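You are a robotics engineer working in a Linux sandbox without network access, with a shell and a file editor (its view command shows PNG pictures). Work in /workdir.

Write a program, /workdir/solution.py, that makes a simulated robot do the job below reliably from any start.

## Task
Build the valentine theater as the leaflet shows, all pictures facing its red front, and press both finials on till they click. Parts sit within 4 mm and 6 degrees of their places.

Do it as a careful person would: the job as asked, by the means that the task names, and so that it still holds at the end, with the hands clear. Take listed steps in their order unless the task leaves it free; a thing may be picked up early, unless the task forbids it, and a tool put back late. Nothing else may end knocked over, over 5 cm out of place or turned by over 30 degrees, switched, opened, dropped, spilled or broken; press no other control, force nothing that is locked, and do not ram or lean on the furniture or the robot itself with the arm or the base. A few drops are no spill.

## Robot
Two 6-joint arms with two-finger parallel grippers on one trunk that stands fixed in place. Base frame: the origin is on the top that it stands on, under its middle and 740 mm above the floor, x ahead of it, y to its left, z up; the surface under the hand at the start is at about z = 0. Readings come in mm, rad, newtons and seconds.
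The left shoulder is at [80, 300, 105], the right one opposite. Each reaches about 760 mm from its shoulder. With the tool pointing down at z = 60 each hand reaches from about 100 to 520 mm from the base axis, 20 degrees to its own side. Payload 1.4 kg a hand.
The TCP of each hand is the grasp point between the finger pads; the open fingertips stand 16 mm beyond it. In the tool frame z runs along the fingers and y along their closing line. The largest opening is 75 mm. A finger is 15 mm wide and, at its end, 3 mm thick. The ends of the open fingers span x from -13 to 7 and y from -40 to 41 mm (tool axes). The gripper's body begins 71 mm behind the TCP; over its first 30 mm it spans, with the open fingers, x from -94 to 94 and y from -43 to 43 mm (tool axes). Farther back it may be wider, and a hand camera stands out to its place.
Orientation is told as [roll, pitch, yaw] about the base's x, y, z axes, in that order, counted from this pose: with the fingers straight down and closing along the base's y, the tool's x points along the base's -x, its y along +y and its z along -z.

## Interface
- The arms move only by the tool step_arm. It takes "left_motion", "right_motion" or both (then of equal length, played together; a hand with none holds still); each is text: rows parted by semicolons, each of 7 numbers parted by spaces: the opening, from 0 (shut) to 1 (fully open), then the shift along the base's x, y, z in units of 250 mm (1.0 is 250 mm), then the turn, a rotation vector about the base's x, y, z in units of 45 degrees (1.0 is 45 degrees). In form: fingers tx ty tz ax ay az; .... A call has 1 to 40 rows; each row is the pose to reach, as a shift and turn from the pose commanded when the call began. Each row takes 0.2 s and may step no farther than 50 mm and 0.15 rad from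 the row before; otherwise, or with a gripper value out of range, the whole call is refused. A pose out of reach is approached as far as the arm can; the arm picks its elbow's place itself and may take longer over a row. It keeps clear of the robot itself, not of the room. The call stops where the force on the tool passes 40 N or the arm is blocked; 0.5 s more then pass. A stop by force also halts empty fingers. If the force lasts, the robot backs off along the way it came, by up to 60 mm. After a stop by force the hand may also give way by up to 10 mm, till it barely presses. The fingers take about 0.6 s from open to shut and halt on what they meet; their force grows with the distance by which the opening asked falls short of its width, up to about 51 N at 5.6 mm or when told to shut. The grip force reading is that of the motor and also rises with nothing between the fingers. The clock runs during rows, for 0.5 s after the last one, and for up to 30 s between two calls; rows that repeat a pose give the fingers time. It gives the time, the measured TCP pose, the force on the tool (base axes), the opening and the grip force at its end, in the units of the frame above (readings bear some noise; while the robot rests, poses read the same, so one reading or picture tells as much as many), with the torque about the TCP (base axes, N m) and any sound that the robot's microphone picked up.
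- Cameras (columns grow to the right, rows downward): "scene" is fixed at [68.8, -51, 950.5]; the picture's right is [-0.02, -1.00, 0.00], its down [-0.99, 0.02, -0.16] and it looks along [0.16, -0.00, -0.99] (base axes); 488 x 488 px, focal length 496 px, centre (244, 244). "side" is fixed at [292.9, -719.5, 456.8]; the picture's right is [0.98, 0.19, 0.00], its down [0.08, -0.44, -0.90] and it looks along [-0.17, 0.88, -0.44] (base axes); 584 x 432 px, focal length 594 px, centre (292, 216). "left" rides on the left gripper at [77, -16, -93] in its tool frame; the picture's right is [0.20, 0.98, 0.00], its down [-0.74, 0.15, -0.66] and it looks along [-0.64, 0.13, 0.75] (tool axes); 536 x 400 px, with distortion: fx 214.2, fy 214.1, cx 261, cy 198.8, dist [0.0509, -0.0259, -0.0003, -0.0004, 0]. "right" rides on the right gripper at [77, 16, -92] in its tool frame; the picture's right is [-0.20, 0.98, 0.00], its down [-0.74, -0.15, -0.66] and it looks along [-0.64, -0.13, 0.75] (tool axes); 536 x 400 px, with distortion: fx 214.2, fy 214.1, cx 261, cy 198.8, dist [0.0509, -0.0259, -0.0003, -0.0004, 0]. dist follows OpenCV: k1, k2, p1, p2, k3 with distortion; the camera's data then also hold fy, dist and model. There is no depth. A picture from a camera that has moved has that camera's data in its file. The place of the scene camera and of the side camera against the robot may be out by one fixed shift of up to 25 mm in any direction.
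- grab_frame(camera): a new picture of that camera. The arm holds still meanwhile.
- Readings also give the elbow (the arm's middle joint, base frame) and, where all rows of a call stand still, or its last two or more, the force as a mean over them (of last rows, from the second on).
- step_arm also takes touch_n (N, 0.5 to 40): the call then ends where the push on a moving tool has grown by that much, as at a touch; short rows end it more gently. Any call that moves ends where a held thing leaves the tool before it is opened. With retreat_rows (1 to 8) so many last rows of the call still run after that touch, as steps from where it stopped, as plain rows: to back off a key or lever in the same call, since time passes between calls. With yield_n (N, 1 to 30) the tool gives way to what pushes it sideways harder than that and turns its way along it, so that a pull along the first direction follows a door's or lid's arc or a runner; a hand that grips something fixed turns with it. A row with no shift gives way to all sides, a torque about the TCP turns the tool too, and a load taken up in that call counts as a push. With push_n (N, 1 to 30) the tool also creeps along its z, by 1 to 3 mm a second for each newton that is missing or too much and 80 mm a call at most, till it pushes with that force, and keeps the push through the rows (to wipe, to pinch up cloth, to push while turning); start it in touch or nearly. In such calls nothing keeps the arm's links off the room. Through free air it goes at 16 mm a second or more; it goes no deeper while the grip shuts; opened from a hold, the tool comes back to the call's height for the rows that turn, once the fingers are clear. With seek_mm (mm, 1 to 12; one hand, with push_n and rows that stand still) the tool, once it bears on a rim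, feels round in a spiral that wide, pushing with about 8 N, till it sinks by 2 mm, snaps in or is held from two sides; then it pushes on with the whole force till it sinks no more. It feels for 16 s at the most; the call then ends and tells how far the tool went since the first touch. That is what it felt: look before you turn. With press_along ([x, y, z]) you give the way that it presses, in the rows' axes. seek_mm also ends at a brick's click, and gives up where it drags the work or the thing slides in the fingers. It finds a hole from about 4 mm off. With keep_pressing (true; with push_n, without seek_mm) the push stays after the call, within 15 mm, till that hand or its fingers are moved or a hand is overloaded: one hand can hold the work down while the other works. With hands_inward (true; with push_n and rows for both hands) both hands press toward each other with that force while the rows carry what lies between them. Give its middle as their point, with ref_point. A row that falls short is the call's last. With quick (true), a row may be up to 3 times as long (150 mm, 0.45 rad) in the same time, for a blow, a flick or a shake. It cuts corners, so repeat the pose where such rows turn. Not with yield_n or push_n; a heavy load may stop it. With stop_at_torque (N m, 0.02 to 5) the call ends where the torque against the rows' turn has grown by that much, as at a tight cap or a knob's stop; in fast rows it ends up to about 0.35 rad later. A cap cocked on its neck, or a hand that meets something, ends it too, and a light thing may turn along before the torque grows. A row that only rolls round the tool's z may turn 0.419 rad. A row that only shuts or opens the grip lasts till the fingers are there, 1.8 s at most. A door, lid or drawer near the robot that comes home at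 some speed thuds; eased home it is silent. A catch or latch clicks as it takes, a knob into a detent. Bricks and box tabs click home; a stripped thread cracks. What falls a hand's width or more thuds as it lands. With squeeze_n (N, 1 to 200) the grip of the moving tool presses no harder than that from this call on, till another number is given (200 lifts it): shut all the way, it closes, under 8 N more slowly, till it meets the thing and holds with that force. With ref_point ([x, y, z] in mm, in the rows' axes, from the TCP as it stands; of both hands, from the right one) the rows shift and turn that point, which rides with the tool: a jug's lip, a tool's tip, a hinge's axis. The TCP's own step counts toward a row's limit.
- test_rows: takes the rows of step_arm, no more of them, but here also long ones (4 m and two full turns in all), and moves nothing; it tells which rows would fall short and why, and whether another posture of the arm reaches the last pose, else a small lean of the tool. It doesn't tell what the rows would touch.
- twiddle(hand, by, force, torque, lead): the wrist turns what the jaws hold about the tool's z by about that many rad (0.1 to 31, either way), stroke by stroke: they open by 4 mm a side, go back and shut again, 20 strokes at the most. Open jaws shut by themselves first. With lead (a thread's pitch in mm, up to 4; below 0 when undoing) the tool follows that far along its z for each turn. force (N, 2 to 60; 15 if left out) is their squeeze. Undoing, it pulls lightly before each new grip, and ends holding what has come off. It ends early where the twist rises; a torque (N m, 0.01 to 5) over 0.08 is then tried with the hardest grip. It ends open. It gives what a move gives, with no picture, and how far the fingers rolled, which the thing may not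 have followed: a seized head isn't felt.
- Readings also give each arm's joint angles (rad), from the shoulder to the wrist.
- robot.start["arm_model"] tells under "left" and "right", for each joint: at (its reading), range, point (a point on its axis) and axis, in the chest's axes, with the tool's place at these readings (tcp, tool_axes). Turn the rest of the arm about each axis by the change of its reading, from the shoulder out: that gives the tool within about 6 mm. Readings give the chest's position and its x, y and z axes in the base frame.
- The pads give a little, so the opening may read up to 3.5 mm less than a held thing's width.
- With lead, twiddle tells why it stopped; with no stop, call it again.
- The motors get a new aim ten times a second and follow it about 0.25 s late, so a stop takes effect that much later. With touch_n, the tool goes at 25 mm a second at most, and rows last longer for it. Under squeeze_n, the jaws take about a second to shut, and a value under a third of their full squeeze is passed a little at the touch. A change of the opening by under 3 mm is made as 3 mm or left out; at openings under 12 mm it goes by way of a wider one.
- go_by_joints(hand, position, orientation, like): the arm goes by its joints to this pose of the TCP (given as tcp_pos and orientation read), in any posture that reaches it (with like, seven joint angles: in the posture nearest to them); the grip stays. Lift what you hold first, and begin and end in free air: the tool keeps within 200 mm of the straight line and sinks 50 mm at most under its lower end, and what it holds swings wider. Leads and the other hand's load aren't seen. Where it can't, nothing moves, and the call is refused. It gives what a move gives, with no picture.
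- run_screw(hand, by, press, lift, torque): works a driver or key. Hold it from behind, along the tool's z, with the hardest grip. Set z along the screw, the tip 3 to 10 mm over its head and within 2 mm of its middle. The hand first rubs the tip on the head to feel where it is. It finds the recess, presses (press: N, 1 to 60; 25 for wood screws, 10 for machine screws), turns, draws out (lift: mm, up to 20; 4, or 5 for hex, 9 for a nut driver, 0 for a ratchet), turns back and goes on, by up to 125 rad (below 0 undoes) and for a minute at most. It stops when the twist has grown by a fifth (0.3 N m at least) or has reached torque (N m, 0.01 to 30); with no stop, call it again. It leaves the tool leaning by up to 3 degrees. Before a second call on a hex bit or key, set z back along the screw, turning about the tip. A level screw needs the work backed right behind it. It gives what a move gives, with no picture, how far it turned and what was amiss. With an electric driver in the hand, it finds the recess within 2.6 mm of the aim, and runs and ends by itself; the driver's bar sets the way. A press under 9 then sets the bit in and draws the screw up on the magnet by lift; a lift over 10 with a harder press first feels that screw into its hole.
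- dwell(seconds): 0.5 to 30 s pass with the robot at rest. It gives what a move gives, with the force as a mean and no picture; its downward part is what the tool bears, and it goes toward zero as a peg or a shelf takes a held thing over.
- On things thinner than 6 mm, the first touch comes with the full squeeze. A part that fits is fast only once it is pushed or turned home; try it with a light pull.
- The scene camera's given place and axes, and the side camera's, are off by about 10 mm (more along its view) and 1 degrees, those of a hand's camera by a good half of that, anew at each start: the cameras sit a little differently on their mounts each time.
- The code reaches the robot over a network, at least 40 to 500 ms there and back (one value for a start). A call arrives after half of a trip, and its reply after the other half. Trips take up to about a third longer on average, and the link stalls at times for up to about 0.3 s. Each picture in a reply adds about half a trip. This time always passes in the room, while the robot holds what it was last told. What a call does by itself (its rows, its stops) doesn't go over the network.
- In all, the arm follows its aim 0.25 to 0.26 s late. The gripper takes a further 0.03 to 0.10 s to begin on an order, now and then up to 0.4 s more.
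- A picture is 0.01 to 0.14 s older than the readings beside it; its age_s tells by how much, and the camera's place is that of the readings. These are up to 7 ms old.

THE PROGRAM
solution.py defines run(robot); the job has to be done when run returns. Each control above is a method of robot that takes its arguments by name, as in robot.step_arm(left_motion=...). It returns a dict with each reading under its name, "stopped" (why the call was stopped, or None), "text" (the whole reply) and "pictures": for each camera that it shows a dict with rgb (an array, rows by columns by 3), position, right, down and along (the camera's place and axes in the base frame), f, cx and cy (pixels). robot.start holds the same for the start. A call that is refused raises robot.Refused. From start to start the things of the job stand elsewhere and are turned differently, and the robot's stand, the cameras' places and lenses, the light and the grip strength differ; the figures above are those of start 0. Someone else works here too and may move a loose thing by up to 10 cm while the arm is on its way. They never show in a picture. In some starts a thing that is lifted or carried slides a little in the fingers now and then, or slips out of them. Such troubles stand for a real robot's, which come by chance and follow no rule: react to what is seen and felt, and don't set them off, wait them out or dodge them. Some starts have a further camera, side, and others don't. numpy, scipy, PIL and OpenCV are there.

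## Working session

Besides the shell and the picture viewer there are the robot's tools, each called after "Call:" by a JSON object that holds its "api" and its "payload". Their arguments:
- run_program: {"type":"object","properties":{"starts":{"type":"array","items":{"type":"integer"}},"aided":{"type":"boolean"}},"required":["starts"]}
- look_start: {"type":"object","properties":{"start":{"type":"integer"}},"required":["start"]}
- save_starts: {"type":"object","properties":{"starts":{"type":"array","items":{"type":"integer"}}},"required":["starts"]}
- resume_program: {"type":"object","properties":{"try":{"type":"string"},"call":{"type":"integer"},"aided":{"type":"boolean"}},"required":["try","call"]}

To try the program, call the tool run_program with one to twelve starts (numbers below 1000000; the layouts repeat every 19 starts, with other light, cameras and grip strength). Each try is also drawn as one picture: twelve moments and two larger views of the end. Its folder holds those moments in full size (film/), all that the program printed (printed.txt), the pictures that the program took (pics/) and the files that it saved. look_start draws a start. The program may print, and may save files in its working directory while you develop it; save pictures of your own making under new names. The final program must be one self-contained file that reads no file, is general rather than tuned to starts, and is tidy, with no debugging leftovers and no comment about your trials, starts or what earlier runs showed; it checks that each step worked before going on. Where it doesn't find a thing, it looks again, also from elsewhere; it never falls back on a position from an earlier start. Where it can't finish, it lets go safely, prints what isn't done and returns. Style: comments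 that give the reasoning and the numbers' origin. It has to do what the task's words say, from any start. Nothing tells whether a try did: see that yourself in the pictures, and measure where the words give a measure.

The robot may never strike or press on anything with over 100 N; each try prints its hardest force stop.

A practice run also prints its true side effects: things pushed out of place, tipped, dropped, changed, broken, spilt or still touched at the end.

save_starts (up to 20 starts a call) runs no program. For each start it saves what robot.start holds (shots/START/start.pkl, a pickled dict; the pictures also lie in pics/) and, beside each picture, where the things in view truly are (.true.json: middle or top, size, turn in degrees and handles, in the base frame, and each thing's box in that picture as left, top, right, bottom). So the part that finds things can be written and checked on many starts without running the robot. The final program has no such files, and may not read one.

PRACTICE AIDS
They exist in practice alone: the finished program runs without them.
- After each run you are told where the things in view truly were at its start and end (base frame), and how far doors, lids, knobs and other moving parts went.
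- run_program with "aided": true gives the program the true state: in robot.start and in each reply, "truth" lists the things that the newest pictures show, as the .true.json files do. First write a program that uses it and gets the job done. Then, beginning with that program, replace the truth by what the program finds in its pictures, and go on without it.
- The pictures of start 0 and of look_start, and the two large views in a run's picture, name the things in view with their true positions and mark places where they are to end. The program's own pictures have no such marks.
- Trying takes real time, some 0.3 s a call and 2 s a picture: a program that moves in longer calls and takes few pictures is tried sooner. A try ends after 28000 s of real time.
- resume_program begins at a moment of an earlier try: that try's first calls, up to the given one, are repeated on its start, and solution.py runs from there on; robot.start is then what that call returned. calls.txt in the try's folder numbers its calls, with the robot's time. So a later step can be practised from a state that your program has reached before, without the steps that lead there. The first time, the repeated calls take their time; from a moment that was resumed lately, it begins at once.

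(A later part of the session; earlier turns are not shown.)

Call:
{"api": "run_program", "payload": {"starts": [20,23,24,25,26,27,29,30,31,33,34,36]}}

```text
start 20: the program ran to its end; ended at 1011 s after 662 calls; force stops 0; side effects: none; picture: runs/013_start20/film.png
truly, at the start (base frame, mm): grooved side wall middle [417.0, 190.0, 76.0], turned -90.0 degrees; grooved side wall middle [417.0, 270.0, 76.0], turned -90.0 degrees; red scenery card middle [393.0, -155.0, 60.0], turned -90.0 degrees; pink scenery card middle [317.0, -155.0, 60.0], turned -90.0 degrees; green scenery card middle [470.0, -155.0, 60.0], turned -90.0 degrees; yellow scenery card middle [355.0, -155.0, 60.0], turned -90.0 degrees; blue scenery card middle [434.0, -155.0, 60.0], turned -90.0 degrees; theater roof middle [235.0, 289.0, 17.0], turned -24.0 degrees; gold heart crest middle [245.0, -222.0, 35.0], turned -90.0 degrees; cat actor figure middle [245.0, -148.0, 43.0], turned -90.0 degrees; gold finial middle [288.0, -99.0, 16.0], turned -139.0 degrees; gold finial middle [218.0, -85.0, 23.0], turned -90.0 degrees; tea towel middle [343.0, 477.0, 22.0], its own corners [[479.0, 491.0, 1.0], [359.0, 539.0, 1.0], [216.0, 393.0, 1.0], [323.0, 530.0, 30.0]], 20% lying open; theater stage middle [343.0, 40.0, 16.0], turned -90.0 degrees; theater board middle [345.0, 40.0, 10.0], turned -90.0 degrees; theater leaflet middle [611.0, 31.0, 133.0], turned -90.0 degrees
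truly, at the end (base frame, mm): grooved side wall middle [355.0, -24.0, 82.0], turned 90.0 degrees; grooved side wall middle [355.0, 103.0, 82.0], turned -90.0 degrees; red scenery card middle [311.0, 39.0, 80.0], turned -90.0 degrees; pink scenery card middle [333.0, 39.0, 80.0], turned -90.0 degrees; green scenery card middle [355.0, 39.0, 80.0], turned -90.0 degrees; yellow scenery card middle [377.0, 39.0, 80.0], turned -90.0 degrees; blue scenery card middle [399.0, 39.0, 80.0], turned -90.0 degrees; theater roof middle [355.0, 40.0, 146.0], turned -90.0 degrees; gold heart crest middle [355.0, 40.0, 169.0], turned -89.0 degrees; cat actor figure middle [276.0, 9.0, 49.0], turned -90.0 degrees; gold finial middle [355.0, 106.0, 157.0], turned 172.0 degrees; gold finial middle [355.0, -26.0, 157.0], turned -164.0 degrees; tea towel middle [343.0, 477.0, 22.0], its own corners [[479.0, 491.0, 1.0], [359.0, 539.0, 1.0], [216.0, 393.0, 1.0], [323.0, 530.0, 30.0]], 20% lying open
[662] DONE set()

start 23: the program ran to its end; ended at 74 s after 29 calls; force stops 0; side effects: none; picture: runs/013_start23/film.png
truly, at the start (base frame, mm): grooved side wall middle [417.0, 240.0, 76.0], turned -90.0 degrees; grooved side wall middle [417.0, 320.0, 76.0], turned -90.0 degrees; red scenery card middle [393.0, -105.0, 60.0], turned -90.0 degrees; pink scenery card middle [317.0, -105.0, 60.0], turned -90.0 degrees; green scenery card middle [470.0, -105.0, 60.0], turned -90.0 degrees; yellow scenery card middle [355.0, -105.0, 60.0], turned -90.0 degrees; blue scenery card middle [434.0, -105.0, 60.0], turned -90.0 degrees; theater roof middle [209.0, 326.0, 17.0], turned -82.0 degrees; gold heart crest middle [245.0, -172.0, 35.0], turned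 -90.0 degrees; cat actor figure middle [245.0, -98.0, 43.0], turned -90.0 degrees; gold finial middle [257.0, -59.0, 16.0], turned -98.0 degrees; gold finial middle [218.0, -35.0, 23.0], turned -90.0 degrees; theater stage middle [343.0, 90.0, 16.0], turned -90.0 degrees; theater board middle [345.0, 90.0, 10.0], turned -90.0 degrees; tea towel middle [343.0, 527.0, 22.0], its own corners [[479.0, 541.0, 1.0], [359.0, 589.0, 1.0], [216.0, 443.0, 1.0], [323.0, 580.0, 30.0]], 20% lying open; theater leaflet middle [610.0, 90.0, 133.0], turned -90.0 degrees
truly, at the end (base frame, mm): grooved side wall middle [417.0, 240.0, 76.0], turned -90.0 degrees; grooved side wall middle [417.0, 320.0, 76.0], turned -90.0 degrees; red scenery card middle [393.0, -105.0, 60.0], turned -90.0 degrees; pink scenery card middle [317.0, -105.0, 60.0], turned -90.0 degrees; green scenery card middle [470.0, -105.0, 60.0], turned -90.0 degrees; yellow scenery card middle [355.0, -105.0, 60.0], turned -90.0 degrees; blue scenery card middle [434.0, -105.0, 60.0], turned -90.0 degrees; theater roof middle [209.0, 326.0, 17.0], turned -82.0 degrees; gold heart crest middle [245.0, -172.0, 35.0], turned -90.0 degrees; cat actor figure middle [245.0, -98.0, 43.0], turned -90.0 degrees; gold finial middle [257.0, -59.0, 16.0], turned -98.0 degrees; gold finial middle [218.0, -35.0, 23.0], turned -90.0 degrees; tea towel middle [343.0, 527.0, 22.0], its own corners [[479.0, 541.0, 1.0], [359.0, 589.0, 1.0], [216.0, 443.0, 1.0], [323.0, 580.0, 30.0]], 20% lying open; theater stage middle [343.0, 90.0, 16.0], turned -90.0 degrees; theater board middle [345.0, 90.0, 10.0], turned -90.0 degrees; theater leaflet middle [610.0, 90.0, 133.0], turned -90.0 degrees
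Traceback (most recent call last):
  File "solution.py", line 1829, in main
    else: J = Job(robot); J.prepare()
                          ~~~~~~~~~^^
  File "solution.py", line 1453, in prepare
    self.eyes.calibrate(hand)
    ~~~~~~~~~~~~~~~~~~~^^^^^^
  File "solution.py", line 1193, in calibrate
    raise Trouble(f"the {hand} hand's camera doesn't make out the kit")
<run_path>.Trouble: the right hand's camera doesn't make out the kit

start 24: the program ran to its end; ended at 888 s after 605 calls; force stops 0; side effects: none; picture: runs/013_start24/film.png
truly, at the start (base frame, mm): grooved side wall middle [417.0, 290.0, 76.0], turned -90.0 degrees; grooved side wall middle [417.0, 370.0, 76.0], turned -90.0 degrees; red scenery card middle [393.0, -55.0, 60.0], turned -90.0 degrees; pink scenery card middle [317.0, -55.0, 60.0], turned -90.0 degrees; green scenery card middle [469.0, -55.0, 60.0], turned -90.0 degrees; yellow scenery card middle [355.0, -55.0, 60.0], turned -90.0 degrees; blue scenery card middle [434.0, -55.0, 60.0], turned -90.0 degrees; theater roof middle [257.0, 340.0, 17.0], turned -90.0 degrees; gold heart crest middle [245.0, -122.0, 35.0], turned -90.0 degrees; cat actor figure middle [245.0, -48.0, 43.0], turned -90.0 degrees; gold finial middle [270.0, 15.0, 23.0], turned -90.0 degrees; gold finial middle [218.0, 15.0, 23.0], turned -90.0 degrees; theater stage middle [343.0, 140.0, 16.0], turned -90.0 degrees; theater board middle [345.0, 140.0, 10.0], turned -90.0 degrees; theater leaflet middle [615.0, 128.0, 133.0], turned -90.0 degrees; tea towel middle [343.0, 577.0, 22.0], its own corners [[479.0, 591.0, 1.0], [359.0, 639.0, 1.0], [216.0, 493.0, 1.0], [323.0, 630.0, 30.0]], 20% lying open
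truly, at the end (base frame, mm): grooved side wall middle [356.0, 76.0, 82.0], turned 90.0 degrees; grooved side wall middle [355.0, 204.0, 82.0], turned -90.0 degrees; red scenery card middle [311.0, 141.0, 80.0], turned -90.0 degrees; pink scenery card middle [333.0, 141.0, 80.0], turned -90.0 degrees; green scenery card middle [355.0, 141.0, 80.0], turned -90.0 degrees; yellow scenery card middle [378.0, 141.0, 80.0], turned -90.0 degrees; blue scenery card middle [399.0, 141.0, 80.0], turned -90.0 degrees; theater roof middle [355.0, 140.0, 146.0], turned -90.0 degrees; gold heart crest middle [355.0, 141.0, 169.0], turned -89.0 degrees; cat actor figure middle [275.0, 109.0, 49.0], turned -90.0 degrees; gold finial middle [355.0, 207.0, 157.0], turned -44.0 degrees; gold finial middle [356.0, 74.0, 157.0], turned -94.0 degrees; tea towel middle [343.0, 577.0, 22.0], its own corners [[479.0, 591.0, 1.0], [359.0, 639.0, 1.0], [216.0, 493.0, 1.0], [323.0, 630.0, 30.0]], 20% lying open; theater stage middle [343.0, 140.0, 16.0], turned -90.0 degrees; theater board middle [345.0, 140.0, 10.0], turned -90.0 degrees
[605] DONE set()

start 25: the program ran to its end; ended at 1500 s after 748 calls; force stops 0; side effects: none; picture: runs/013_start25/film.png
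truly, at the start (base frame, mm): grooved side wall middle [367.0, 90.0, 76.0], turned -90.0 degrees; grooved side wall middle [367.0, 170.0, 76.0], turned -90.0 degrees; red scenery card middle [343.0, -255.0, 60.0], turned -90.0 degrees; pink scenery card middle [267.0, -255.0, 60.0], turned -90.0 degrees; green scenery card middle [419.0, -255.0, 60.0], turned -90.0 degrees; yellow scenery card middle [305.0, -255.0, 60.0], turned -90.0 degrees; blue scenery card middle [384.0, -255.0, 60.0], turned -90.0 degrees; theater roof middle [207.0, 140.0, 17.0], turned -90.0 degrees; gold heart crest middle [195.0, -322.0, 35.0], turned -90.0 degrees; cat actor figure middle [195.0, -248.0, 43.0], turned -90.0 degrees; gold finial middle [208.0, -170.0, 16.0], turned -124.0 degrees; gold finial middle [168.0, -185.0, 23.0], turned -90.0 degrees; tea towel middle [293.0, 377.0, 22.0], its own corners [[429.0, 391.0, 1.0], [309.0, 439.0, 1.0], [166.0, 293.0, 1.0], [273.0, 430.0, 30.0]], 20% lying open; theater stage middle [293.0, -60.0, 16.0], turned -90.0 degrees; theater board middle [295.0, -60.0, 10.0], turned -90.0 degrees; theater leaflet middle [564.0, -56.0, 133.0], turned -91.0 degrees
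truly, at the end (base frame, mm): grooved side wall middle [305.0, -123.0, 82.0], turned 90.0 degrees; grooved side wall middle [305.0, 4.0, 82.0], turned -90.0 degrees; red scenery card middle [262.0, -60.0, 80.0], turned -90.0 degrees; pink scenery card middle [283.0, -60.0, 80.0], turned -90.0 degrees; green scenery card middle [305.0, -60.0, 80.0], turned -90.0 degrees; yellow scenery card middle [327.0, -60.0, 80.0], turned -90.0 degrees; blue scenery card middle [349.0, -60.0, 80.0], turned -90.0 degrees; theater roof middle [305.0, -60.0, 146.0], turned -90.0 degrees; gold heart crest middle [305.0, -60.0, 169.0], turned -90.0 degrees; cat actor figure middle [225.0, -90.0, 49.0], turned -90.0 degrees; gold finial middle [305.0, 7.0, 157.0], turned -108.0 degrees; gold finial middle [305.0, -126.0, 157.0], turned 128.0 degrees; tea towel middle [293.0, 377.0, 22.0], its own corners [[429.0, 391.0, 1.0], [309.0, 439.0, 1.0], [166.0, 293.0, 1.0], [273.0, 430.0, 30.0]], 20% lying open
[427] TROUBLE the finial_a is not where it was seen
[446] TROUBLE the finial_a is not where it was seen
[540] TROUBLE the finial_b is not where it was seen
[584] TROUBLE the finial_b is not where it was seen
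[748] DONE set()

start 26: the program ran to its end; ended at 993 s after 623 calls; force stops 0; side effects: none; picture: runs/013_start26/film.png
truly, at the start (base frame, mm): grooved side wall middle [417.0, 190.0, 76.0], turned -90.0 degrees; grooved side wall middle [417.0, 270.0, 76.0], turned -90.0 degrees; red scenery card middle [393.0, -155.0, 60.0], turned -90.0 degrees; pink scenery card middle [317.0, -155.0, 60.0], turned -90.0 degrees; green scenery card middle [470.0, -155.0, 60.0], turned -90.0 degrees; yellow scenery card middle [355.0, -155.0, 60.0], turned -90.0 degrees; blue scenery card middle [434.0, -155.0, 60.0], turned -90.0 degrees; theater roof middle [230.0, 277.0, 17.0], turned -18.0 degrees; gold heart crest middle [245.0, -222.0, 35.0], turned -90.0 degrees; cat actor figure middle [245.0, -148.0, 43.0], turned -90.0 degrees; gold finial middle [278.0, -101.0, 16.0], turned -122.0 degrees; gold finial middle [218.0, -85.0, 23.0], turned -90.0 degrees; tea towel middle [343.0, 477.0, 22.0], its own corners [[479.0, 491.0, 1.0], [359.0, 539.0, 1.0], [216.0, 393.0, 1.0], [323.0, 530.0, 30.0]], 20% lying open; theater stage middle [343.0, 40.0, 16.0], turned -90.0 degrees; theater board middle [345.0, 40.0, 10.0], turned -90.0 degrees; theater leaflet middle [610.0, 40.0, 133.0], turned -90.0 degrees
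truly, at the end (base frame, mm): grooved side wall middle [356.0, -24.0, 82.0], turned 90.0 degrees; grooved side wall middle [355.0, 104.0, 82.0], turned -90.0 degrees; red scenery card middle [312.0, 41.0, 80.0], turned -90.0 degrees; pink scenery card middle [334.0, 41.0, 80.0], turned -90.0 degrees; green scenery card middle [355.0, 41.0, 80.0], turned -90.0 degrees; yellow scenery card middle [377.0, 41.0, 80.0], turned -90.0 degrees; blue scenery card middle [399.0, 41.0, 80.0], turned -90.0 degrees; theater roof middle [356.0, 40.0, 146.0], turned -89.0 degrees; gold heart crest middle [356.0, 40.0, 169.0], turned -89.0 degrees; cat actor figure middle [275.0, 9.0, 49.0], turned -90.0 degrees; gold finial middle [355.0, 107.0, 157.0], turned 179.0 degrees; gold finial middle [356.0, -26.0, 157.0], turned -165.0 degrees; tea towel middle [343.0, 477.0, 22.0], its own corners [[479.0, 491.0, 1.0], [359.0, 539.0, 1.0], [216.0, 393.0, 1.0], [323.0, 530.0, 30.0]], 20% lying open
[623] DONE set()

start 27: the program ran to its end; ended at 1249 s after 736 calls; force stops 0; side effects: none; picture: runs/013_start27/film.png
truly, at the start (base frame, mm): grooved side wall middle [417.0, 90.0, 76.0], turned -90.0 degrees; grooved side wall middle [417.0, 170.0, 76.0], turned -90.0 degrees; red scenery card middle [393.0, -255.0, 60.0], turned -90.0 degrees; pink scenery card middle [317.0, -255.0, 60.0], turned -90.0 degrees; green scenery card middle [469.0, -255.0, 60.0], turned -90.0 degrees; yellow scenery card middle [355.0, -255.0, 60.0], turned -90.0 degrees; blue scenery card middle [434.0, -255.0, 60.0], turned -90.0 degrees; theater roof middle [257.0, 140.0, 17.0], turned -90.0 degrees; gold heart crest middle [245.0, -322.0, 35.0], turned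 -90.0 degrees; cat actor figure middle [245.0, -248.0, 43.0], turned -90.0 degrees; gold finial middle [272.0, -202.0, 16.0], turned 134.0 degrees; gold finial middle [218.0, -185.0, 23.0], turned -90.0 degrees; tea towel middle [343.0, 377.0, 22.0], its own corners [[479.0, 391.0, 1.0], [359.0, 439.0, 1.0], [216.0, 293.0, 1.0], [323.0, 430.0, 30.0]], 20% lying open; theater stage middle [343.0, -60.0, 16.0], turned -90.0 degrees; theater board middle [345.0, -60.0, 10.0], turned -90.0 degrees; theater leaflet middle [610.0, -60.0, 133.0], turned -90.0 degrees
truly, at the end (base frame, mm): grooved side wall middle [355.0, -124.0, 82.0], turned 90.0 degrees; grooved side wall middle [355.0, 4.0, 82.0], turned -90.0 degrees; red scenery card middle [311.0, -60.0, 80.0], turned -90.0 degrees; pink scenery card middle [333.0, -60.0, 80.0], turned -90.0 degrees; green scenery card middle [355.0, -60.0, 80.0], turned -90.0 degrees; yellow scenery card middle [377.0, -60.0, 80.0], turned -90.0 degrees; blue scenery card middle [399.0, -60.0, 80.0], turned -90.0 degrees; theater roof middle [355.0, -60.0, 146.0], turned -90.0 degrees; gold heart crest middle [356.0, -60.0, 169.0], turned -90.0 degrees; cat actor figure middle [275.0, -91.0, 49.0], turned -90.0 degrees; gold finial middle [280.0, -208.0, 16.0], turned 72.0 degrees; gold finial middle [355.0, -126.0, 157.0], turned -63.0 degrees; tea towel middle [343.0, 377.0, 22.0], its own corners [[479.0, 391.0, 1.0], [359.0, 439.0, 1.0], [216.0, 293.0, 1.0], [323.0, 430.0, 30.0]], 20% lying open
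[442] TROUBLE the finial_a is not where it was seen
[459] TROUBLE the fingers closed to 0 mm on the finial_a
[471] TROUBLE the fingers closed to 15 mm on the finial_a
[481] TROUBLE the fingers closed to 15 mm on the finial_a
[492] TROUBLE the fingers closed to 15 mm on the finial_a
[505] TROUBLE the fingers closed to 15 mm on the finial_a
[516] TROUBLE the fingers closed to 15 mm on the finial_a
[526] TROUBLE the fingers closed to 15 mm on the finial_a
[537] TROUBLE the fingers closed to 15 mm on the finial_a
[548] TROUBLE the fingers closed to 15 mm on the finial_a
[559] TROUBLE the fingers closed to 15 mm on the finial_a
[569] TROUBLE the fingers closed to 15 mm on the finial_a
[576] TROUBLE the finial_b is not where it was seen
[736] DONE {'finial_a'}

start 29: the program ran to its end; ended at 907 s after 605 calls; force stops 0; side effects: none; picture: runs/013_start29/film.png
truly, at the start (base frame, mm): grooved side wall middle [417.0, 190.0, 76.0], turned -90.0 degrees; grooved side wall middle [417.0, 270.0, 76.0], turned -90.0 degrees; red scenery card middle [393.0, -155.0, 60.0], turned -90.0 degrees; pink scenery card middle [317.0, -155.0, 60.0], turned -90.0 degrees; green scenery card middle [469.0, -155.0, 60.0], turned -90.0 degrees; yellow scenery card middle [355.0, -155.0, 60.0], turned -90.0 degrees; blue scenery card middle [434.0, -155.0, 60.0], turned -90.0 degrees; theater roof middle [257.0, 240.0, 17.0], turned -90.0 degrees; gold heart crest middle [245.0, -222.0, 35.0], turned -90.0 degrees; cat actor figure middle [245.0, -148.0, 43.0], turned -90.0 degrees; gold finial middle [259.0, -106.0, 16.0], turned -107.0 degrees; gold finial middle [218.0, -85.0, 23.0], turned -90.0 degrees; tea towel middle [343.0, 477.0, 22.0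], its own corners [[479.0, 491.0, 1.0], [359.0, 539.0, 1.0], [216.0, 393.0, 1.0], [323.0, 530.0, 30.0]], 20% lying open; theater stage middle [343.0, 40.0, 16.0], turned -90.0 degrees; theater board middle [345.0, 40.0, 10.0], turned -90.0 degrees; theater leaflet middle [612.0, 39.0, 133.0], turned -90.0 degrees
truly, at the end (base frame, mm): grooved side wall middle [355.0, -23.0, 82.0], turned 90.0 degrees; grooved side wall middle [355.0, 104.0, 82.0], turned -90.0 degrees; red scenery card middle [311.0, 40.0, 80.0], turned -90.0 degrees; pink scenery card middle [333.0, 40.0, 80.0], turned -90.0 degrees; green scenery card middle [355.0, 40.0, 80.0], turned -90.0 degrees; yellow scenery card middle [377.0, 40.0, 80.0], turned -90.0 degrees; blue scenery card middle [399.0, 40.0, 80.0], turned -90.0 degrees; theater roof middle [355.0, 40.0, 146.0], turned -90.0 degrees; gold heart crest middle [355.0, 39.0, 169.0], turned -90.0 degrees; cat actor figure middle [275.0, 9.0, 49.0], turned -90.0 degrees; gold finial middle [355.0, 106.0, 157.0], turned -147.0 degrees; gold finial middle [355.0, -26.0, 157.0], turned -59.0 degrees; tea towel middle [343.0, 477.0, 22.0], its own corners [[479.0, 491.0, 1.0], [359.0, 539.0, 1.0], [216.0, 393.0, 1.0], [323.0, 530.0, 30.0]], 20% lying open
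[605] DONE set()

start 30: the program ran to its end; ended at 937 s after 609 calls; force stops 0; side effects: none; picture: runs/013_start30/film.png
truly, at the start (base frame, mm): grooved side wall middle [417.0, 240.0, 76.0], turned -90.0 degrees; grooved side wall middle [417.0, 320.0, 76.0], turned -90.0 degrees; red scenery card middle [393.0, -105.0, 60.0], turned -90.0 degrees; pink scenery card middle [317.0, -105.0, 60.0], turned -90.0 degrees; green scenery card middle [469.0, -105.0, 60.0], turned -90.0 degrees; yellow scenery card middle [355.0, -105.0, 60.0], turned -90.0 degrees; blue scenery card middle [434.0, -105.0, 60.0], turned -90.0 degrees; theater roof middle [257.0, 290.0, 17.0], turned -90.0 degrees; gold heart crest middle [245.0, -172.0, 35.0], turned -90.0 degrees; cat actor figure middle [245.0, -98.0, 43.0], turned -90.0 degrees; gold finial middle [270.0, -35.0, 23.0], turned -90.0 degrees; gold finial middle [218.0, -35.0, 23.0], turned -90.0 degrees; theater stage middle [343.0, 90.0, 16.0], turned -90.0 degrees; theater board middle [345.0, 90.0, 10.0], turned -90.0 degrees; tea towel middle [343.0, 527.0, 22.0], its own corners [[479.0, 541.0, 1.0], [359.0, 589.0, 1.0], [216.0, 443.0, 1.0], [323.0, 580.0, 30.0]], 20% lying open; theater leaflet middle [610.0, 90.0, 133.0], turned -90.0 degrees
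truly, at the end (base frame, mm): grooved side wall middle [355.0, 26.0, 82.0], turned 90.0 degrees; grooved side wall middle [355.0, 154.0, 82.0], turned -90.0 degrees; red scenery card middle [311.0, 91.0, 80.0], turned -90.0 degrees; pink scenery card middle [333.0, 91.0, 80.0], turned -90.0 degrees; green scenery card middle [355.0, 91.0, 80.0], turned -90.0 degrees; yellow scenery card middle [377.0, 91.0, 80.0], turned -90.0 degrees; blue scenery card middle [399.0, 91.0, 80.0], turned -90.0 degrees; theater roof middle [355.0, 90.0, 146.0], turned -90.0 degrees; gold heart crest middle [354.0, 90.0, 169.0], turned -90.0 degrees; cat actor figure middle [275.0, 59.0, 49.0], turned -90.0 degrees; gold finial middle [355.0, 156.0, 157.0], turned 177.0 degrees; gold finial middle [355.0, 23.0, 157.0], turned -166.0 degrees; tea towel middle [343.0, 527.0, 22.0], its own corners [[479.0, 541.0, 1.0], [359.0, 589.0, 1.0], [216.0, 443.0, 1.0], [323.0, 580.0, 30.0]], 20% lying open
[609] DONE set()

start 31: the program ran to its end; ended at 1000 s after 634 calls; force stops 0; side effects: none; picture: runs/013_start31/film.png
truly, at the start (base frame, mm): grooved side wall middle [417.0, 190.0, 76.0], turned -90.0 degrees; grooved side wall middle [417.0, 270.0, 76.0], turned -90.0 degrees; red scenery card middle [393.0, -155.0, 60.0], turned -90.0 degrees; pink scenery card middle [317.0, -155.0, 60.0], turned -90.0 degrees; green scenery card middle [469.0, -155.0, 60.0], turned -90.0 degrees; yellow scenery card middle [355.0, -155.0, 60.0], turned -90.0 degrees; blue scenery card middle [434.0, -155.0, 60.0], turned -90.0 degrees; theater roof middle [257.0, 240.0, 17.0], turned -90.0 degrees; gold heart crest middle [245.0, -222.0, 35.0], turned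 -90.0 degrees; cat actor figure middle [245.0, -148.0, 43.0], turned -90.0 degrees; gold finial middle [270.0, -85.0, 23.0], turned -90.0 degrees; gold finial middle [218.0, -85.0, 23.0], turned -90.0 degrees; tea towel middle [343.0, 477.0, 22.0], its own corners [[479.0, 491.0, 1.0], [359.0, 539.0, 1.0], [216.0, 393.0, 1.0], [323.0, 530.0, 30.0]], 20% lying open; theater stage middle [343.0, 40.0, 16.0], turned -90.0 degrees; theater board middle [345.0, 40.0, 10.0], turned -90.0 degrees; theater leaflet middle [610.0, 40.0, 133.0], turned -90.0 degrees
truly, at the end (base frame, mm): grooved side wall middle [356.0, -24.0, 82.0], turned 90.0 degrees; grooved side wall middle [355.0, 103.0, 82.0], turned -90.0 degrees; red scenery card middle [312.0, 40.0, 80.0], turned -90.0 degrees; pink scenery card middle [334.0, 40.0, 80.0], turned -90.0 degrees; green scenery card middle [356.0, 40.0, 80.0], turned -90.0 degrees; yellow scenery card middle [378.0, 40.0, 80.0], turned -90.0 degrees; blue scenery card middle [400.0, 40.0, 80.0], turned -90.0 degrees; theater roof middle [356.0, 40.0, 146.0], turned -90.0 degrees; gold heart crest middle [356.0, 40.0, 169.0], turned -89.0 degrees; cat actor figure middle [275.0, 9.0, 49.0], turned -90.0 degrees; gold finial middle [355.0, 106.0, 157.0], turned -105.0 degrees; gold finial middle [356.0, -26.0, 157.0], turned -62.0 degrees; tea towel middle [343.0, 477.0, 22.0], its own corners [[479.0, 491.0, 1.0], [359.0, 539.0, 1.0], [216.0, 393.0, 1.0], [323.0, 530.0, 30.0]], 20% lying open
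[422] TROUBLE the roof is not where it was seen
[634] DONE set()

start 33: the program ran to its end; ended at 1549 s after 1083 calls; force stops 0; side effects: none; picture: runs/013_start33/film.png
truly, at the start (base frame, mm): grooved side wall middle [417.0, 240.0, 76.0], turned -90.0 degrees; grooved side wall middle [417.0, 320.0, 76.0], turned -90.0 degrees; red scenery card middle [393.0, -105.0, 60.0], turned -90.0 degrees; pink scenery card middle [317.0, -105.0, 60.0], turned -90.0 degrees; green scenery card middle [469.0, -105.0, 60.0], turned -90.0 degrees; yellow scenery card middle [355.0, -105.0, 60.0], turned -90.0 degrees; blue scenery card middle [434.0, -105.0, 60.0], turned -90.0 degrees; theater roof middle [257.0, 290.0, 17.0], turned -90.0 degrees; gold heart crest middle [245.0, -172.0, 35.0], turned -90.0 degrees; cat actor figure middle [245.0, -98.0, 43.0], turned -90.0 degrees; gold finial middle [270.0, -35.0, 23.0], turned -90.0 degrees; gold finial middle [218.0, -35.0, 23.0], turned -90.0 degrees; theater stage middle [343.0, 90.0, 16.0], turned -90.0 degrees; theater board middle [345.0, 90.0, 10.0], turned -90.0 degrees; tea towel middle [343.0, 527.0, 22.0], its own corners [[479.0, 541.0, 1.0], [359.0, 589.0, 1.0], [216.0, 443.0, 1.0], [323.0, 580.0, 30.0]], 20% lying open; theater leaflet middle [610.0, 90.0, 133.0], turned -90.0 degrees
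truly, at the end (base frame, mm): grooved side wall middle [356.0, 25.0, 82.0], turned 90.0 degrees; grooved side wall middle [356.0, 152.0, 82.0], turned -90.0 degrees; red scenery card middle [312.0, 89.0, 80.0], turned -90.0 degrees; pink scenery card middle [333.0, 89.0, 80.0], turned -90.0 degrees; green scenery card middle [356.0, 89.0, 80.0], turned -90.0 degrees; yellow scenery card middle [377.0, 89.0, 80.0], turned -90.0 degrees; blue scenery card middle [399.0, 89.0, 80.0], turned -90.0 degrees; theater roof middle [355.0, 88.0, 146.0], turned -90.0 degrees; gold heart crest middle [355.0, 88.0, 169.0], turned -90.0 degrees; cat actor figure middle [275.0, 57.0, 49.0], turned -90.0 degrees; gold finial middle [356.0, 154.0, 157.0], turned -84.0 degrees; gold finial middle [356.0, 22.0, 157.0], turned -93.0 degrees; tea towel middle [343.0, 527.0, 22.0], its own corners [[479.0, 541.0, 1.0], [359.0, 589.0, 1.0], [216.0, 443.0, 1.0], [323.0, 580.0, 30.0]], 20% lying open
[131] TROUBLE the wall_a doesn't go into its place
[234] TROUBLE the wall_a doesn't go into its place
[336] TROUBLE the wall_a doesn't go into its place
[667] TROUBLE the green stands 4 mm too high
[680] TROUBLE no free way for the right hand
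[816] TROUBLE the curtain stands 5 mm too high
[1083] DONE set()

start 34: the program ran to its end; ended at 1331 s after 809 calls; force stops 0; side effects: none; picture: runs/013_start34/film.png
truly, at the start (base frame, mm): grooved side wall middle [417.0, 190.0, 76.0], turned -90.0 degrees; grooved side wall middle [417.0, 270.0, 76.0], turned -90.0 degrees; red scenery card middle [393.0, -155.0, 60.0], turned -90.0 degrees; pink scenery card middle [317.0, -155.0, 60.0], turned -90.0 degrees; green scenery card middle [469.0, -155.0, 60.0], turned -90.0 degrees; yellow scenery card middle [355.0, -155.0, 60.0], turned -90.0 degrees; blue scenery card middle [434.0, -155.0, 60.0], turned -90.0 degrees; theater roof middle [257.0, 240.0, 17.0], turned -90.0 degrees; gold heart crest middle [245.0, -222.0, 35.0], turned -90.0 degrees; cat actor figure middle [245.0, -148.0, 43.0], turned -90.0 degrees; gold finial middle [270.0, -85.0, 23.0], turned -90.0 degrees; gold finial middle [218.0, -85.0, 23.0], turned -90.0 degrees; tea towel middle [343.0, 477.0, 22.0], its own corners [[479.0, 491.0, 1.0], [359.0, 539.0, 1.0], [216.0, 393.0, 1.0], [323.0, 530.0, 30.0]], 20% lying open; theater stage middle [343.0, 40.0, 16.0], turned -90.0 degrees; theater board middle [345.0, 40.0, 10.0], turned -90.0 degrees; theater leaflet middle [610.0, 40.0, 133.0], turned -90.0 degrees
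truly, at the end (base frame, mm): grooved side wall middle [357.0, -23.0, 82.0], turned 90.0 degrees; grooved side wall middle [356.0, 104.0, 82.0], turned -90.0 degrees; red scenery card middle [313.0, 40.0, 80.0], turned -90.0 degrees; pink scenery card middle [335.0, 40.0, 80.0], turned -90.0 degrees; green scenery card middle [357.0, 41.0, 80.0], turned -90.0 degrees; yellow scenery card middle [379.0, 41.0, 80.0], turned -90.0 degrees; blue scenery card middle [400.0, 41.0, 80.0], turned -90.0 degrees; theater roof middle [357.0, 41.0, 146.0], turned -90.0 degrees; gold heart crest middle [357.0, 41.0, 169.0], turned -90.0 degrees; cat actor figure middle [277.0, 9.0, 49.0], turned -90.0 degrees; gold finial middle [356.0, 107.0, 157.0], turned -85.0 degrees; gold finial middle [357.0, -26.0, 157.0], turned 180.0 degrees; tea towel middle [343.0, 477.0, 22.0], its own corners [[479.0, 491.0, 1.0], [359.0, 539.0, 1.0], [216.0, 393.0, 1.0], [323.0, 530.0, 30.0]], 20% lying open
[221] TROUBLE the wall_a doesn't go into its place
[809] DONE set()

start 36: the program ran to its end; ended at 2334 s after 2078 calls; force stops 0; side effects: none; picture: runs/013_start36/film.png
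truly, at the start (base frame, mm): grooved side wall middle [417.0, 190.0, 76.0], turned -90.0 degrees; grooved side wall middle [417.0, 270.0, 76.0], turned -90.0 degrees; red scenery card middle [393.0, -155.0, 60.0], turned -90.0 degrees; pink scenery card middle [317.0, -155.0, 60.0], turned -90.0 degrees; green scenery card middle [469.0, -155.0, 60.0], turned -90.0 degrees; yellow scenery card middle [355.0, -155.0, 60.0], turned -90.0 degrees; blue scenery card middle [434.0, -155.0, 60.0], turned -90.0 degrees; theater roof middle [257.0, 240.0, 17.0], turned -90.0 degrees; gold heart crest middle [245.0, -222.0, 35.0], turned -90.0 degrees; cat actor figure middle [245.0, -148.0, 43.0], turned -90.0 degrees; gold finial middle [270.0, -85.0, 23.0], turned -90.0 degrees; gold finial middle [218.0, -85.0, 23.0], turned -90.0 degrees; tea towel middle [343.0, 477.0, 22.0], its own corners [[479.0, 491.0, 1.0], [359.0, 539.0, 1.0], [216.0, 393.0, 1.0], [323.0, 530.0, 30.0]], 20% lying open; theater stage middle [343.0, 40.0, 16.0], turned -90.0 degrees; theater board middle [345.0, 40.0, 10.0], turned -90.0 degrees; theater leaflet middle [610.0, 40.0, 133.0], turned -90.0 degrees
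truly, at the end (base frame, mm): grooved side wall middle [317.0, -11.0, 82.0], turned 79.0 degrees; grooved side wall middle [341.0, 113.0, 82.0], turned -101.0 degrees; red scenery card middle [286.0, 60.0, 80.0], turned -101.0 degrees; pink scenery card middle [308.0, 55.0, 80.0], turned -101.0 degrees; green scenery card middle [330.0, 51.0, 80.0], turned -101.0 degrees; yellow scenery card middle [351.0, 47.0, 80.0], turned -101.0 degrees; blue scenery card middle [373.0, 43.0, 80.0], turned -101.0 degrees; theater roof middle [255.0, 229.0, 26.0], turned -94.0 degrees; gold heart crest middle [244.0, -223.0, 35.0], turned -90.0 degrees; cat actor figure middle [244.0, -149.0, 43.0], turned -90.0 degrees; gold finial middle [269.0, -86.0, 23.0], turned -90.0 degrees; gold finial middle [217.0, -86.0, 23.0], turned -90.0 degrees; tea towel middle [343.0, 477.0, 22.0], its own corners [[479.0, 491.0, 1.0], [359.0, 539.0, 1.0], [216.0, 393.0, 1.0], [323.0, 530.0, 30.0]], 20% lying open
[143] TROUBLE the wall_a stops -6 mm above its place
[261] TROUBLE the wall_a doesn't go into its place
[362] TROUBLE the wall_a doesn't go into its place
[547] TROUBLE the wall_a doesn't go into its place
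[687] TROUBLE the wall_a doesn't go into its place
[826] TROUBLE the wall_a doesn't go into its place
[828] TROUBLE as the wall_a is held, its place is out of reach
[830] TROUBLE as the wall_a is held, its place is out of reach
[831] STOP stopped stopped in row 6 (left hand): the force on the tool changed by as much as was asked; the commanded pose now lies on the row's line, as far along as the tool got
[832] TROUBLE the wall_a could not be put back
[967] TROUBLE the wall_a doesn't go into its place
[1095] TROUBLE the wall_a doesn't go into its place
[1230] TROUBLE the wall_a doesn't go into its place
[1404] TROUBLE the wall_a doesn't go into its place
[1538] TROUBLE the wall_a doesn't go into its place
[1670] TROUBLE the wall_a doesn't go into its place
[2073] STOP stopped stopped in row 6 (right hand): the held thing left the tool; the commanded pose is now the measured one
[2073] END the roof slipped out of the fingers
```

```bash
cd /workdir && wc -l src/*.py dev/*.py && cat dev/harness.py dev/full.py dev/build.py
```

```text
    99 src/a_geom.py
   186 src/b_model.py
   241 src/c_vision.py
    78 src/d_arm.py
   201 src/e_belief.py
   118 src/f_space.py
   116 src/g_hands.py
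    55 src/h_survey.py
    99 src/i_eyes.py
   179 src/j_grasps.py
   387 src/k_job.py
    11 dev/build.py
    38 dev/colours.py
    29 dev/dbg.py
    31 dev/dry.py
    55 dev/exp1.py
    81 dev/exp2.py
    20 dev/exp3.py
    35 dev/exp4.py
    16 dev/exp5.py
    13 dev/full.py
    54 dev/geo.py
    63 dev/harness.py
    74 dev/kin.py
    45 dev/lib.py
    24 dev/mc.py
    12 dev/mcplot.py
    15 dev/mont.py
   145 dev/old_handover.py
    33 dev/ortho.py
    14 dev/raw.py
    10 dev/show.py
    15 dev/t1.py
    13 dev/t10.py
    27 dev/t11.py
    15 dev/t12.py
    19 dev/t13.py
    13 dev/t14.py
    32 dev/t15.py
    10 dev/t16.py
    17 dev/t17.py
    11 dev/t18.py
    14 dev/t19.py
    24 dev/t2.py
    12 dev/t20.py
    12 dev/t21.py
    12 dev/t22.py
    15 dev/t23.py
    15 dev/t24.py
    13 dev/t25.py
    22 dev/t26.py
    20 dev/t27.py
    17 dev/t28.py
    14 dev/t29.py
    33 dev/t3.py
    28 dev/t4.py
    36 dev/t5.py
    38 dev/t6.py
    40 dev/t7.py
   203 dev/vis.py
    11 dev/zoom.py
  3328 total
import pickle, time, zlib, base64, traceback
np.set_printoptions(precision=2, suppress=True, linewidth=200)
class Rec:
    """Logs every call; pictures are kept as PNG files by the runner, so only their data go into the log."""
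    def __init__(s, robot):
        s._r = robot; s.start = robot.start; s.Refused = robot.Refused; s.log = []; s.n = 0; s.states = []; s.truth = {}; s.marks = {}
        s.keep(robot.start)
    def keep(s, r):
        if r.get('truth'): s.truth = r['truth']
    def __getattr__(s, name):
        def call(**kw):
            r = getattr(s._r, name)(**kw); s.n += 1; s.keep(r)
            q = dict(r)
            if q.get('pictures'):
                q['pictures'] = {c: dict(p, rgb=cv2.imencode('.jpg', p['rgb'], [cv2.IMWRITE_JPEG_QUALITY, 97, cv2.IMWRITE_JPEG_SAMPLING_FACTOR, cv2.IMWRITE_JPEG_SAMPLING_FACTOR_444])[1]) for c, p in q['pictures'].items()}
            s.log.append((name, kw, q))
            for k in r:
                if 'out of reach' in k or 'sound' in k or 'heard' in k or (k == 'stopped' and r[k]): say('STOP' if k != 'heard' else 'heard', k, r[k])
            return r
        return call
REC = None
def dump(b): return dict(value=dict(b.value), cov=b.cov.astype(np.float32), span=dict(b.span), holder=dict(b.holder), angles=dict(b.angles), opening=dict(b.opening), play=dict(b.play), mast=getattr(b, 'mast', None))
_see = Belief.see
def see(self, views, unsure=(), names=None):
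    before = dump(self); f = _see(self, views, unsure, names)
    if REC is not None and hasattr(self, 'mast'):
        REC.states.append(dict(n=REC.n, cams=[v.name for v in views], unsure=unsure, names=names, before=before, after=dict(self.value), fit=f))
    return f
Belief.see = see
LINES = []
def say(*a):
    line = ' '.join(map(str, (f'[{REC.n + FIRST}]', *a))); LINES.append(line)
    if str(a[0]).split()[0] in ('END', 'TROUBLE', 'STOP', 'DONE'): print(line[:260])
def desc(g):
    z=g.T[:3,2]; return 'hd%d t%d at%s'%(round(math.atan2(-g.T[0,1],g.T[1,1])/DEG),round(math.acos(-z[2])/DEG),tuple(g.spot))
def tw(t): return np.r_[t[:3], t[3:] / DEG]
def logged(robot, main):
    global REC
    REC = Rec(robot)
    try: main(REC)
    except Exception: print(traceback.format_exc(limit=-3))
    finally:
        st = dict(robot.start); open('said.txt', 'w').write('\n'.join(LINES) + '\n')
        pickle.dump(dict(start=st, log=REC.log, states=REC.states, marks=REC.marks, first=FIRST), open('log.pkl', 'wb'))

FIRST = 0
CHECKPOINT = None
def plain(job):
    H = job.hands
    return dict(belief={k: v for k, v in job.belief.__dict__.items()},
                hands={k: v for k, v in H.__dict__.items() if k not in ('robot', 'belief', 'lenses', 'reply')},
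                lenses={h: dict(v.__dict__, image=v.image.shape) for h, v in H.lenses.items()},
                job={k: v for k, v in job.__dict__.items() if k not in ('belief', 'hands', 'eyes')})
def mark(job, label=''):
    REC.marks[REC.n + FIRST] = (label, zlib.compress(pickle.dumps(plain(job)))); say('mark', label)
def restore(robot):
    d = pickle.loads(zlib.decompress(base64.b64decode(CHECKPOINT)))
    job = Job.__new__(Job); job.belief = Belief(); job.belief.__dict__.update(d['belief'])
    H = job.hands = Hands.__new__(Hands); H.__dict__.update(d['hands']); H.robot = robot; H.belief = job.belief; H.reply = robot.start; H.lenses = {}
    for h, v in d['lenses'].items():
        H.lenses[h] = View.__new__(View); H.lenses[h].__dict__.update(v, image=np.zeros(v['image'], np.float32))
    job.eyes = Eyes(H); job.__dict__.update(d['job'])
    return job
def main(robot):
    if CHECKPOINT: J = restore(robot)
    else: J = Job(robot); J.prepare()
    try:
        for part in STEPS:
            if not J.build(part) and not part.startswith('finial'): raise Trouble('gave up ' + part)
            say('cpu', round(time.process_time()))
    except Trouble as t:
        say('END', t); mark(J, 'trouble')
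        J.eyes.look('left', 'right'); J.clear_away(); J.eyes.look('scene'); return
    J.clear_away(); say('DONE', set(STEPS) - set(J.built))
def run(robot):
    logged(robot, main)
import sys,glob,pickle,base64
def source(extra=()):
    return ''.join(open(f).read() for f in sorted(glob.glob('/workdir/src/[a-z]_*.py')))+''.join('\n\n'+open(f).read() for f in extra)
if __name__=='__main__':
    # build.py [files] [@run:call]  (the checkpoint at that call is embedded for resume_program)
    s=source([a for a in sys.argv[1:] if a[0]!='@'])
    for a in sys.argv[1:]:
        if a[0]=='@':
            run,n=a[1:].split(':'); D=pickle.load(open(glob.glob(f'/workdir/runs/{run}*')[0]+'/log.pkl','rb'))
            s+=f"\nFIRST = {n}\nCHECKPOINT = {base64.b64encode(D['marks'][int(n)][1])!r}\n"
    open('/workdir/solution.py','w').write(s)
```

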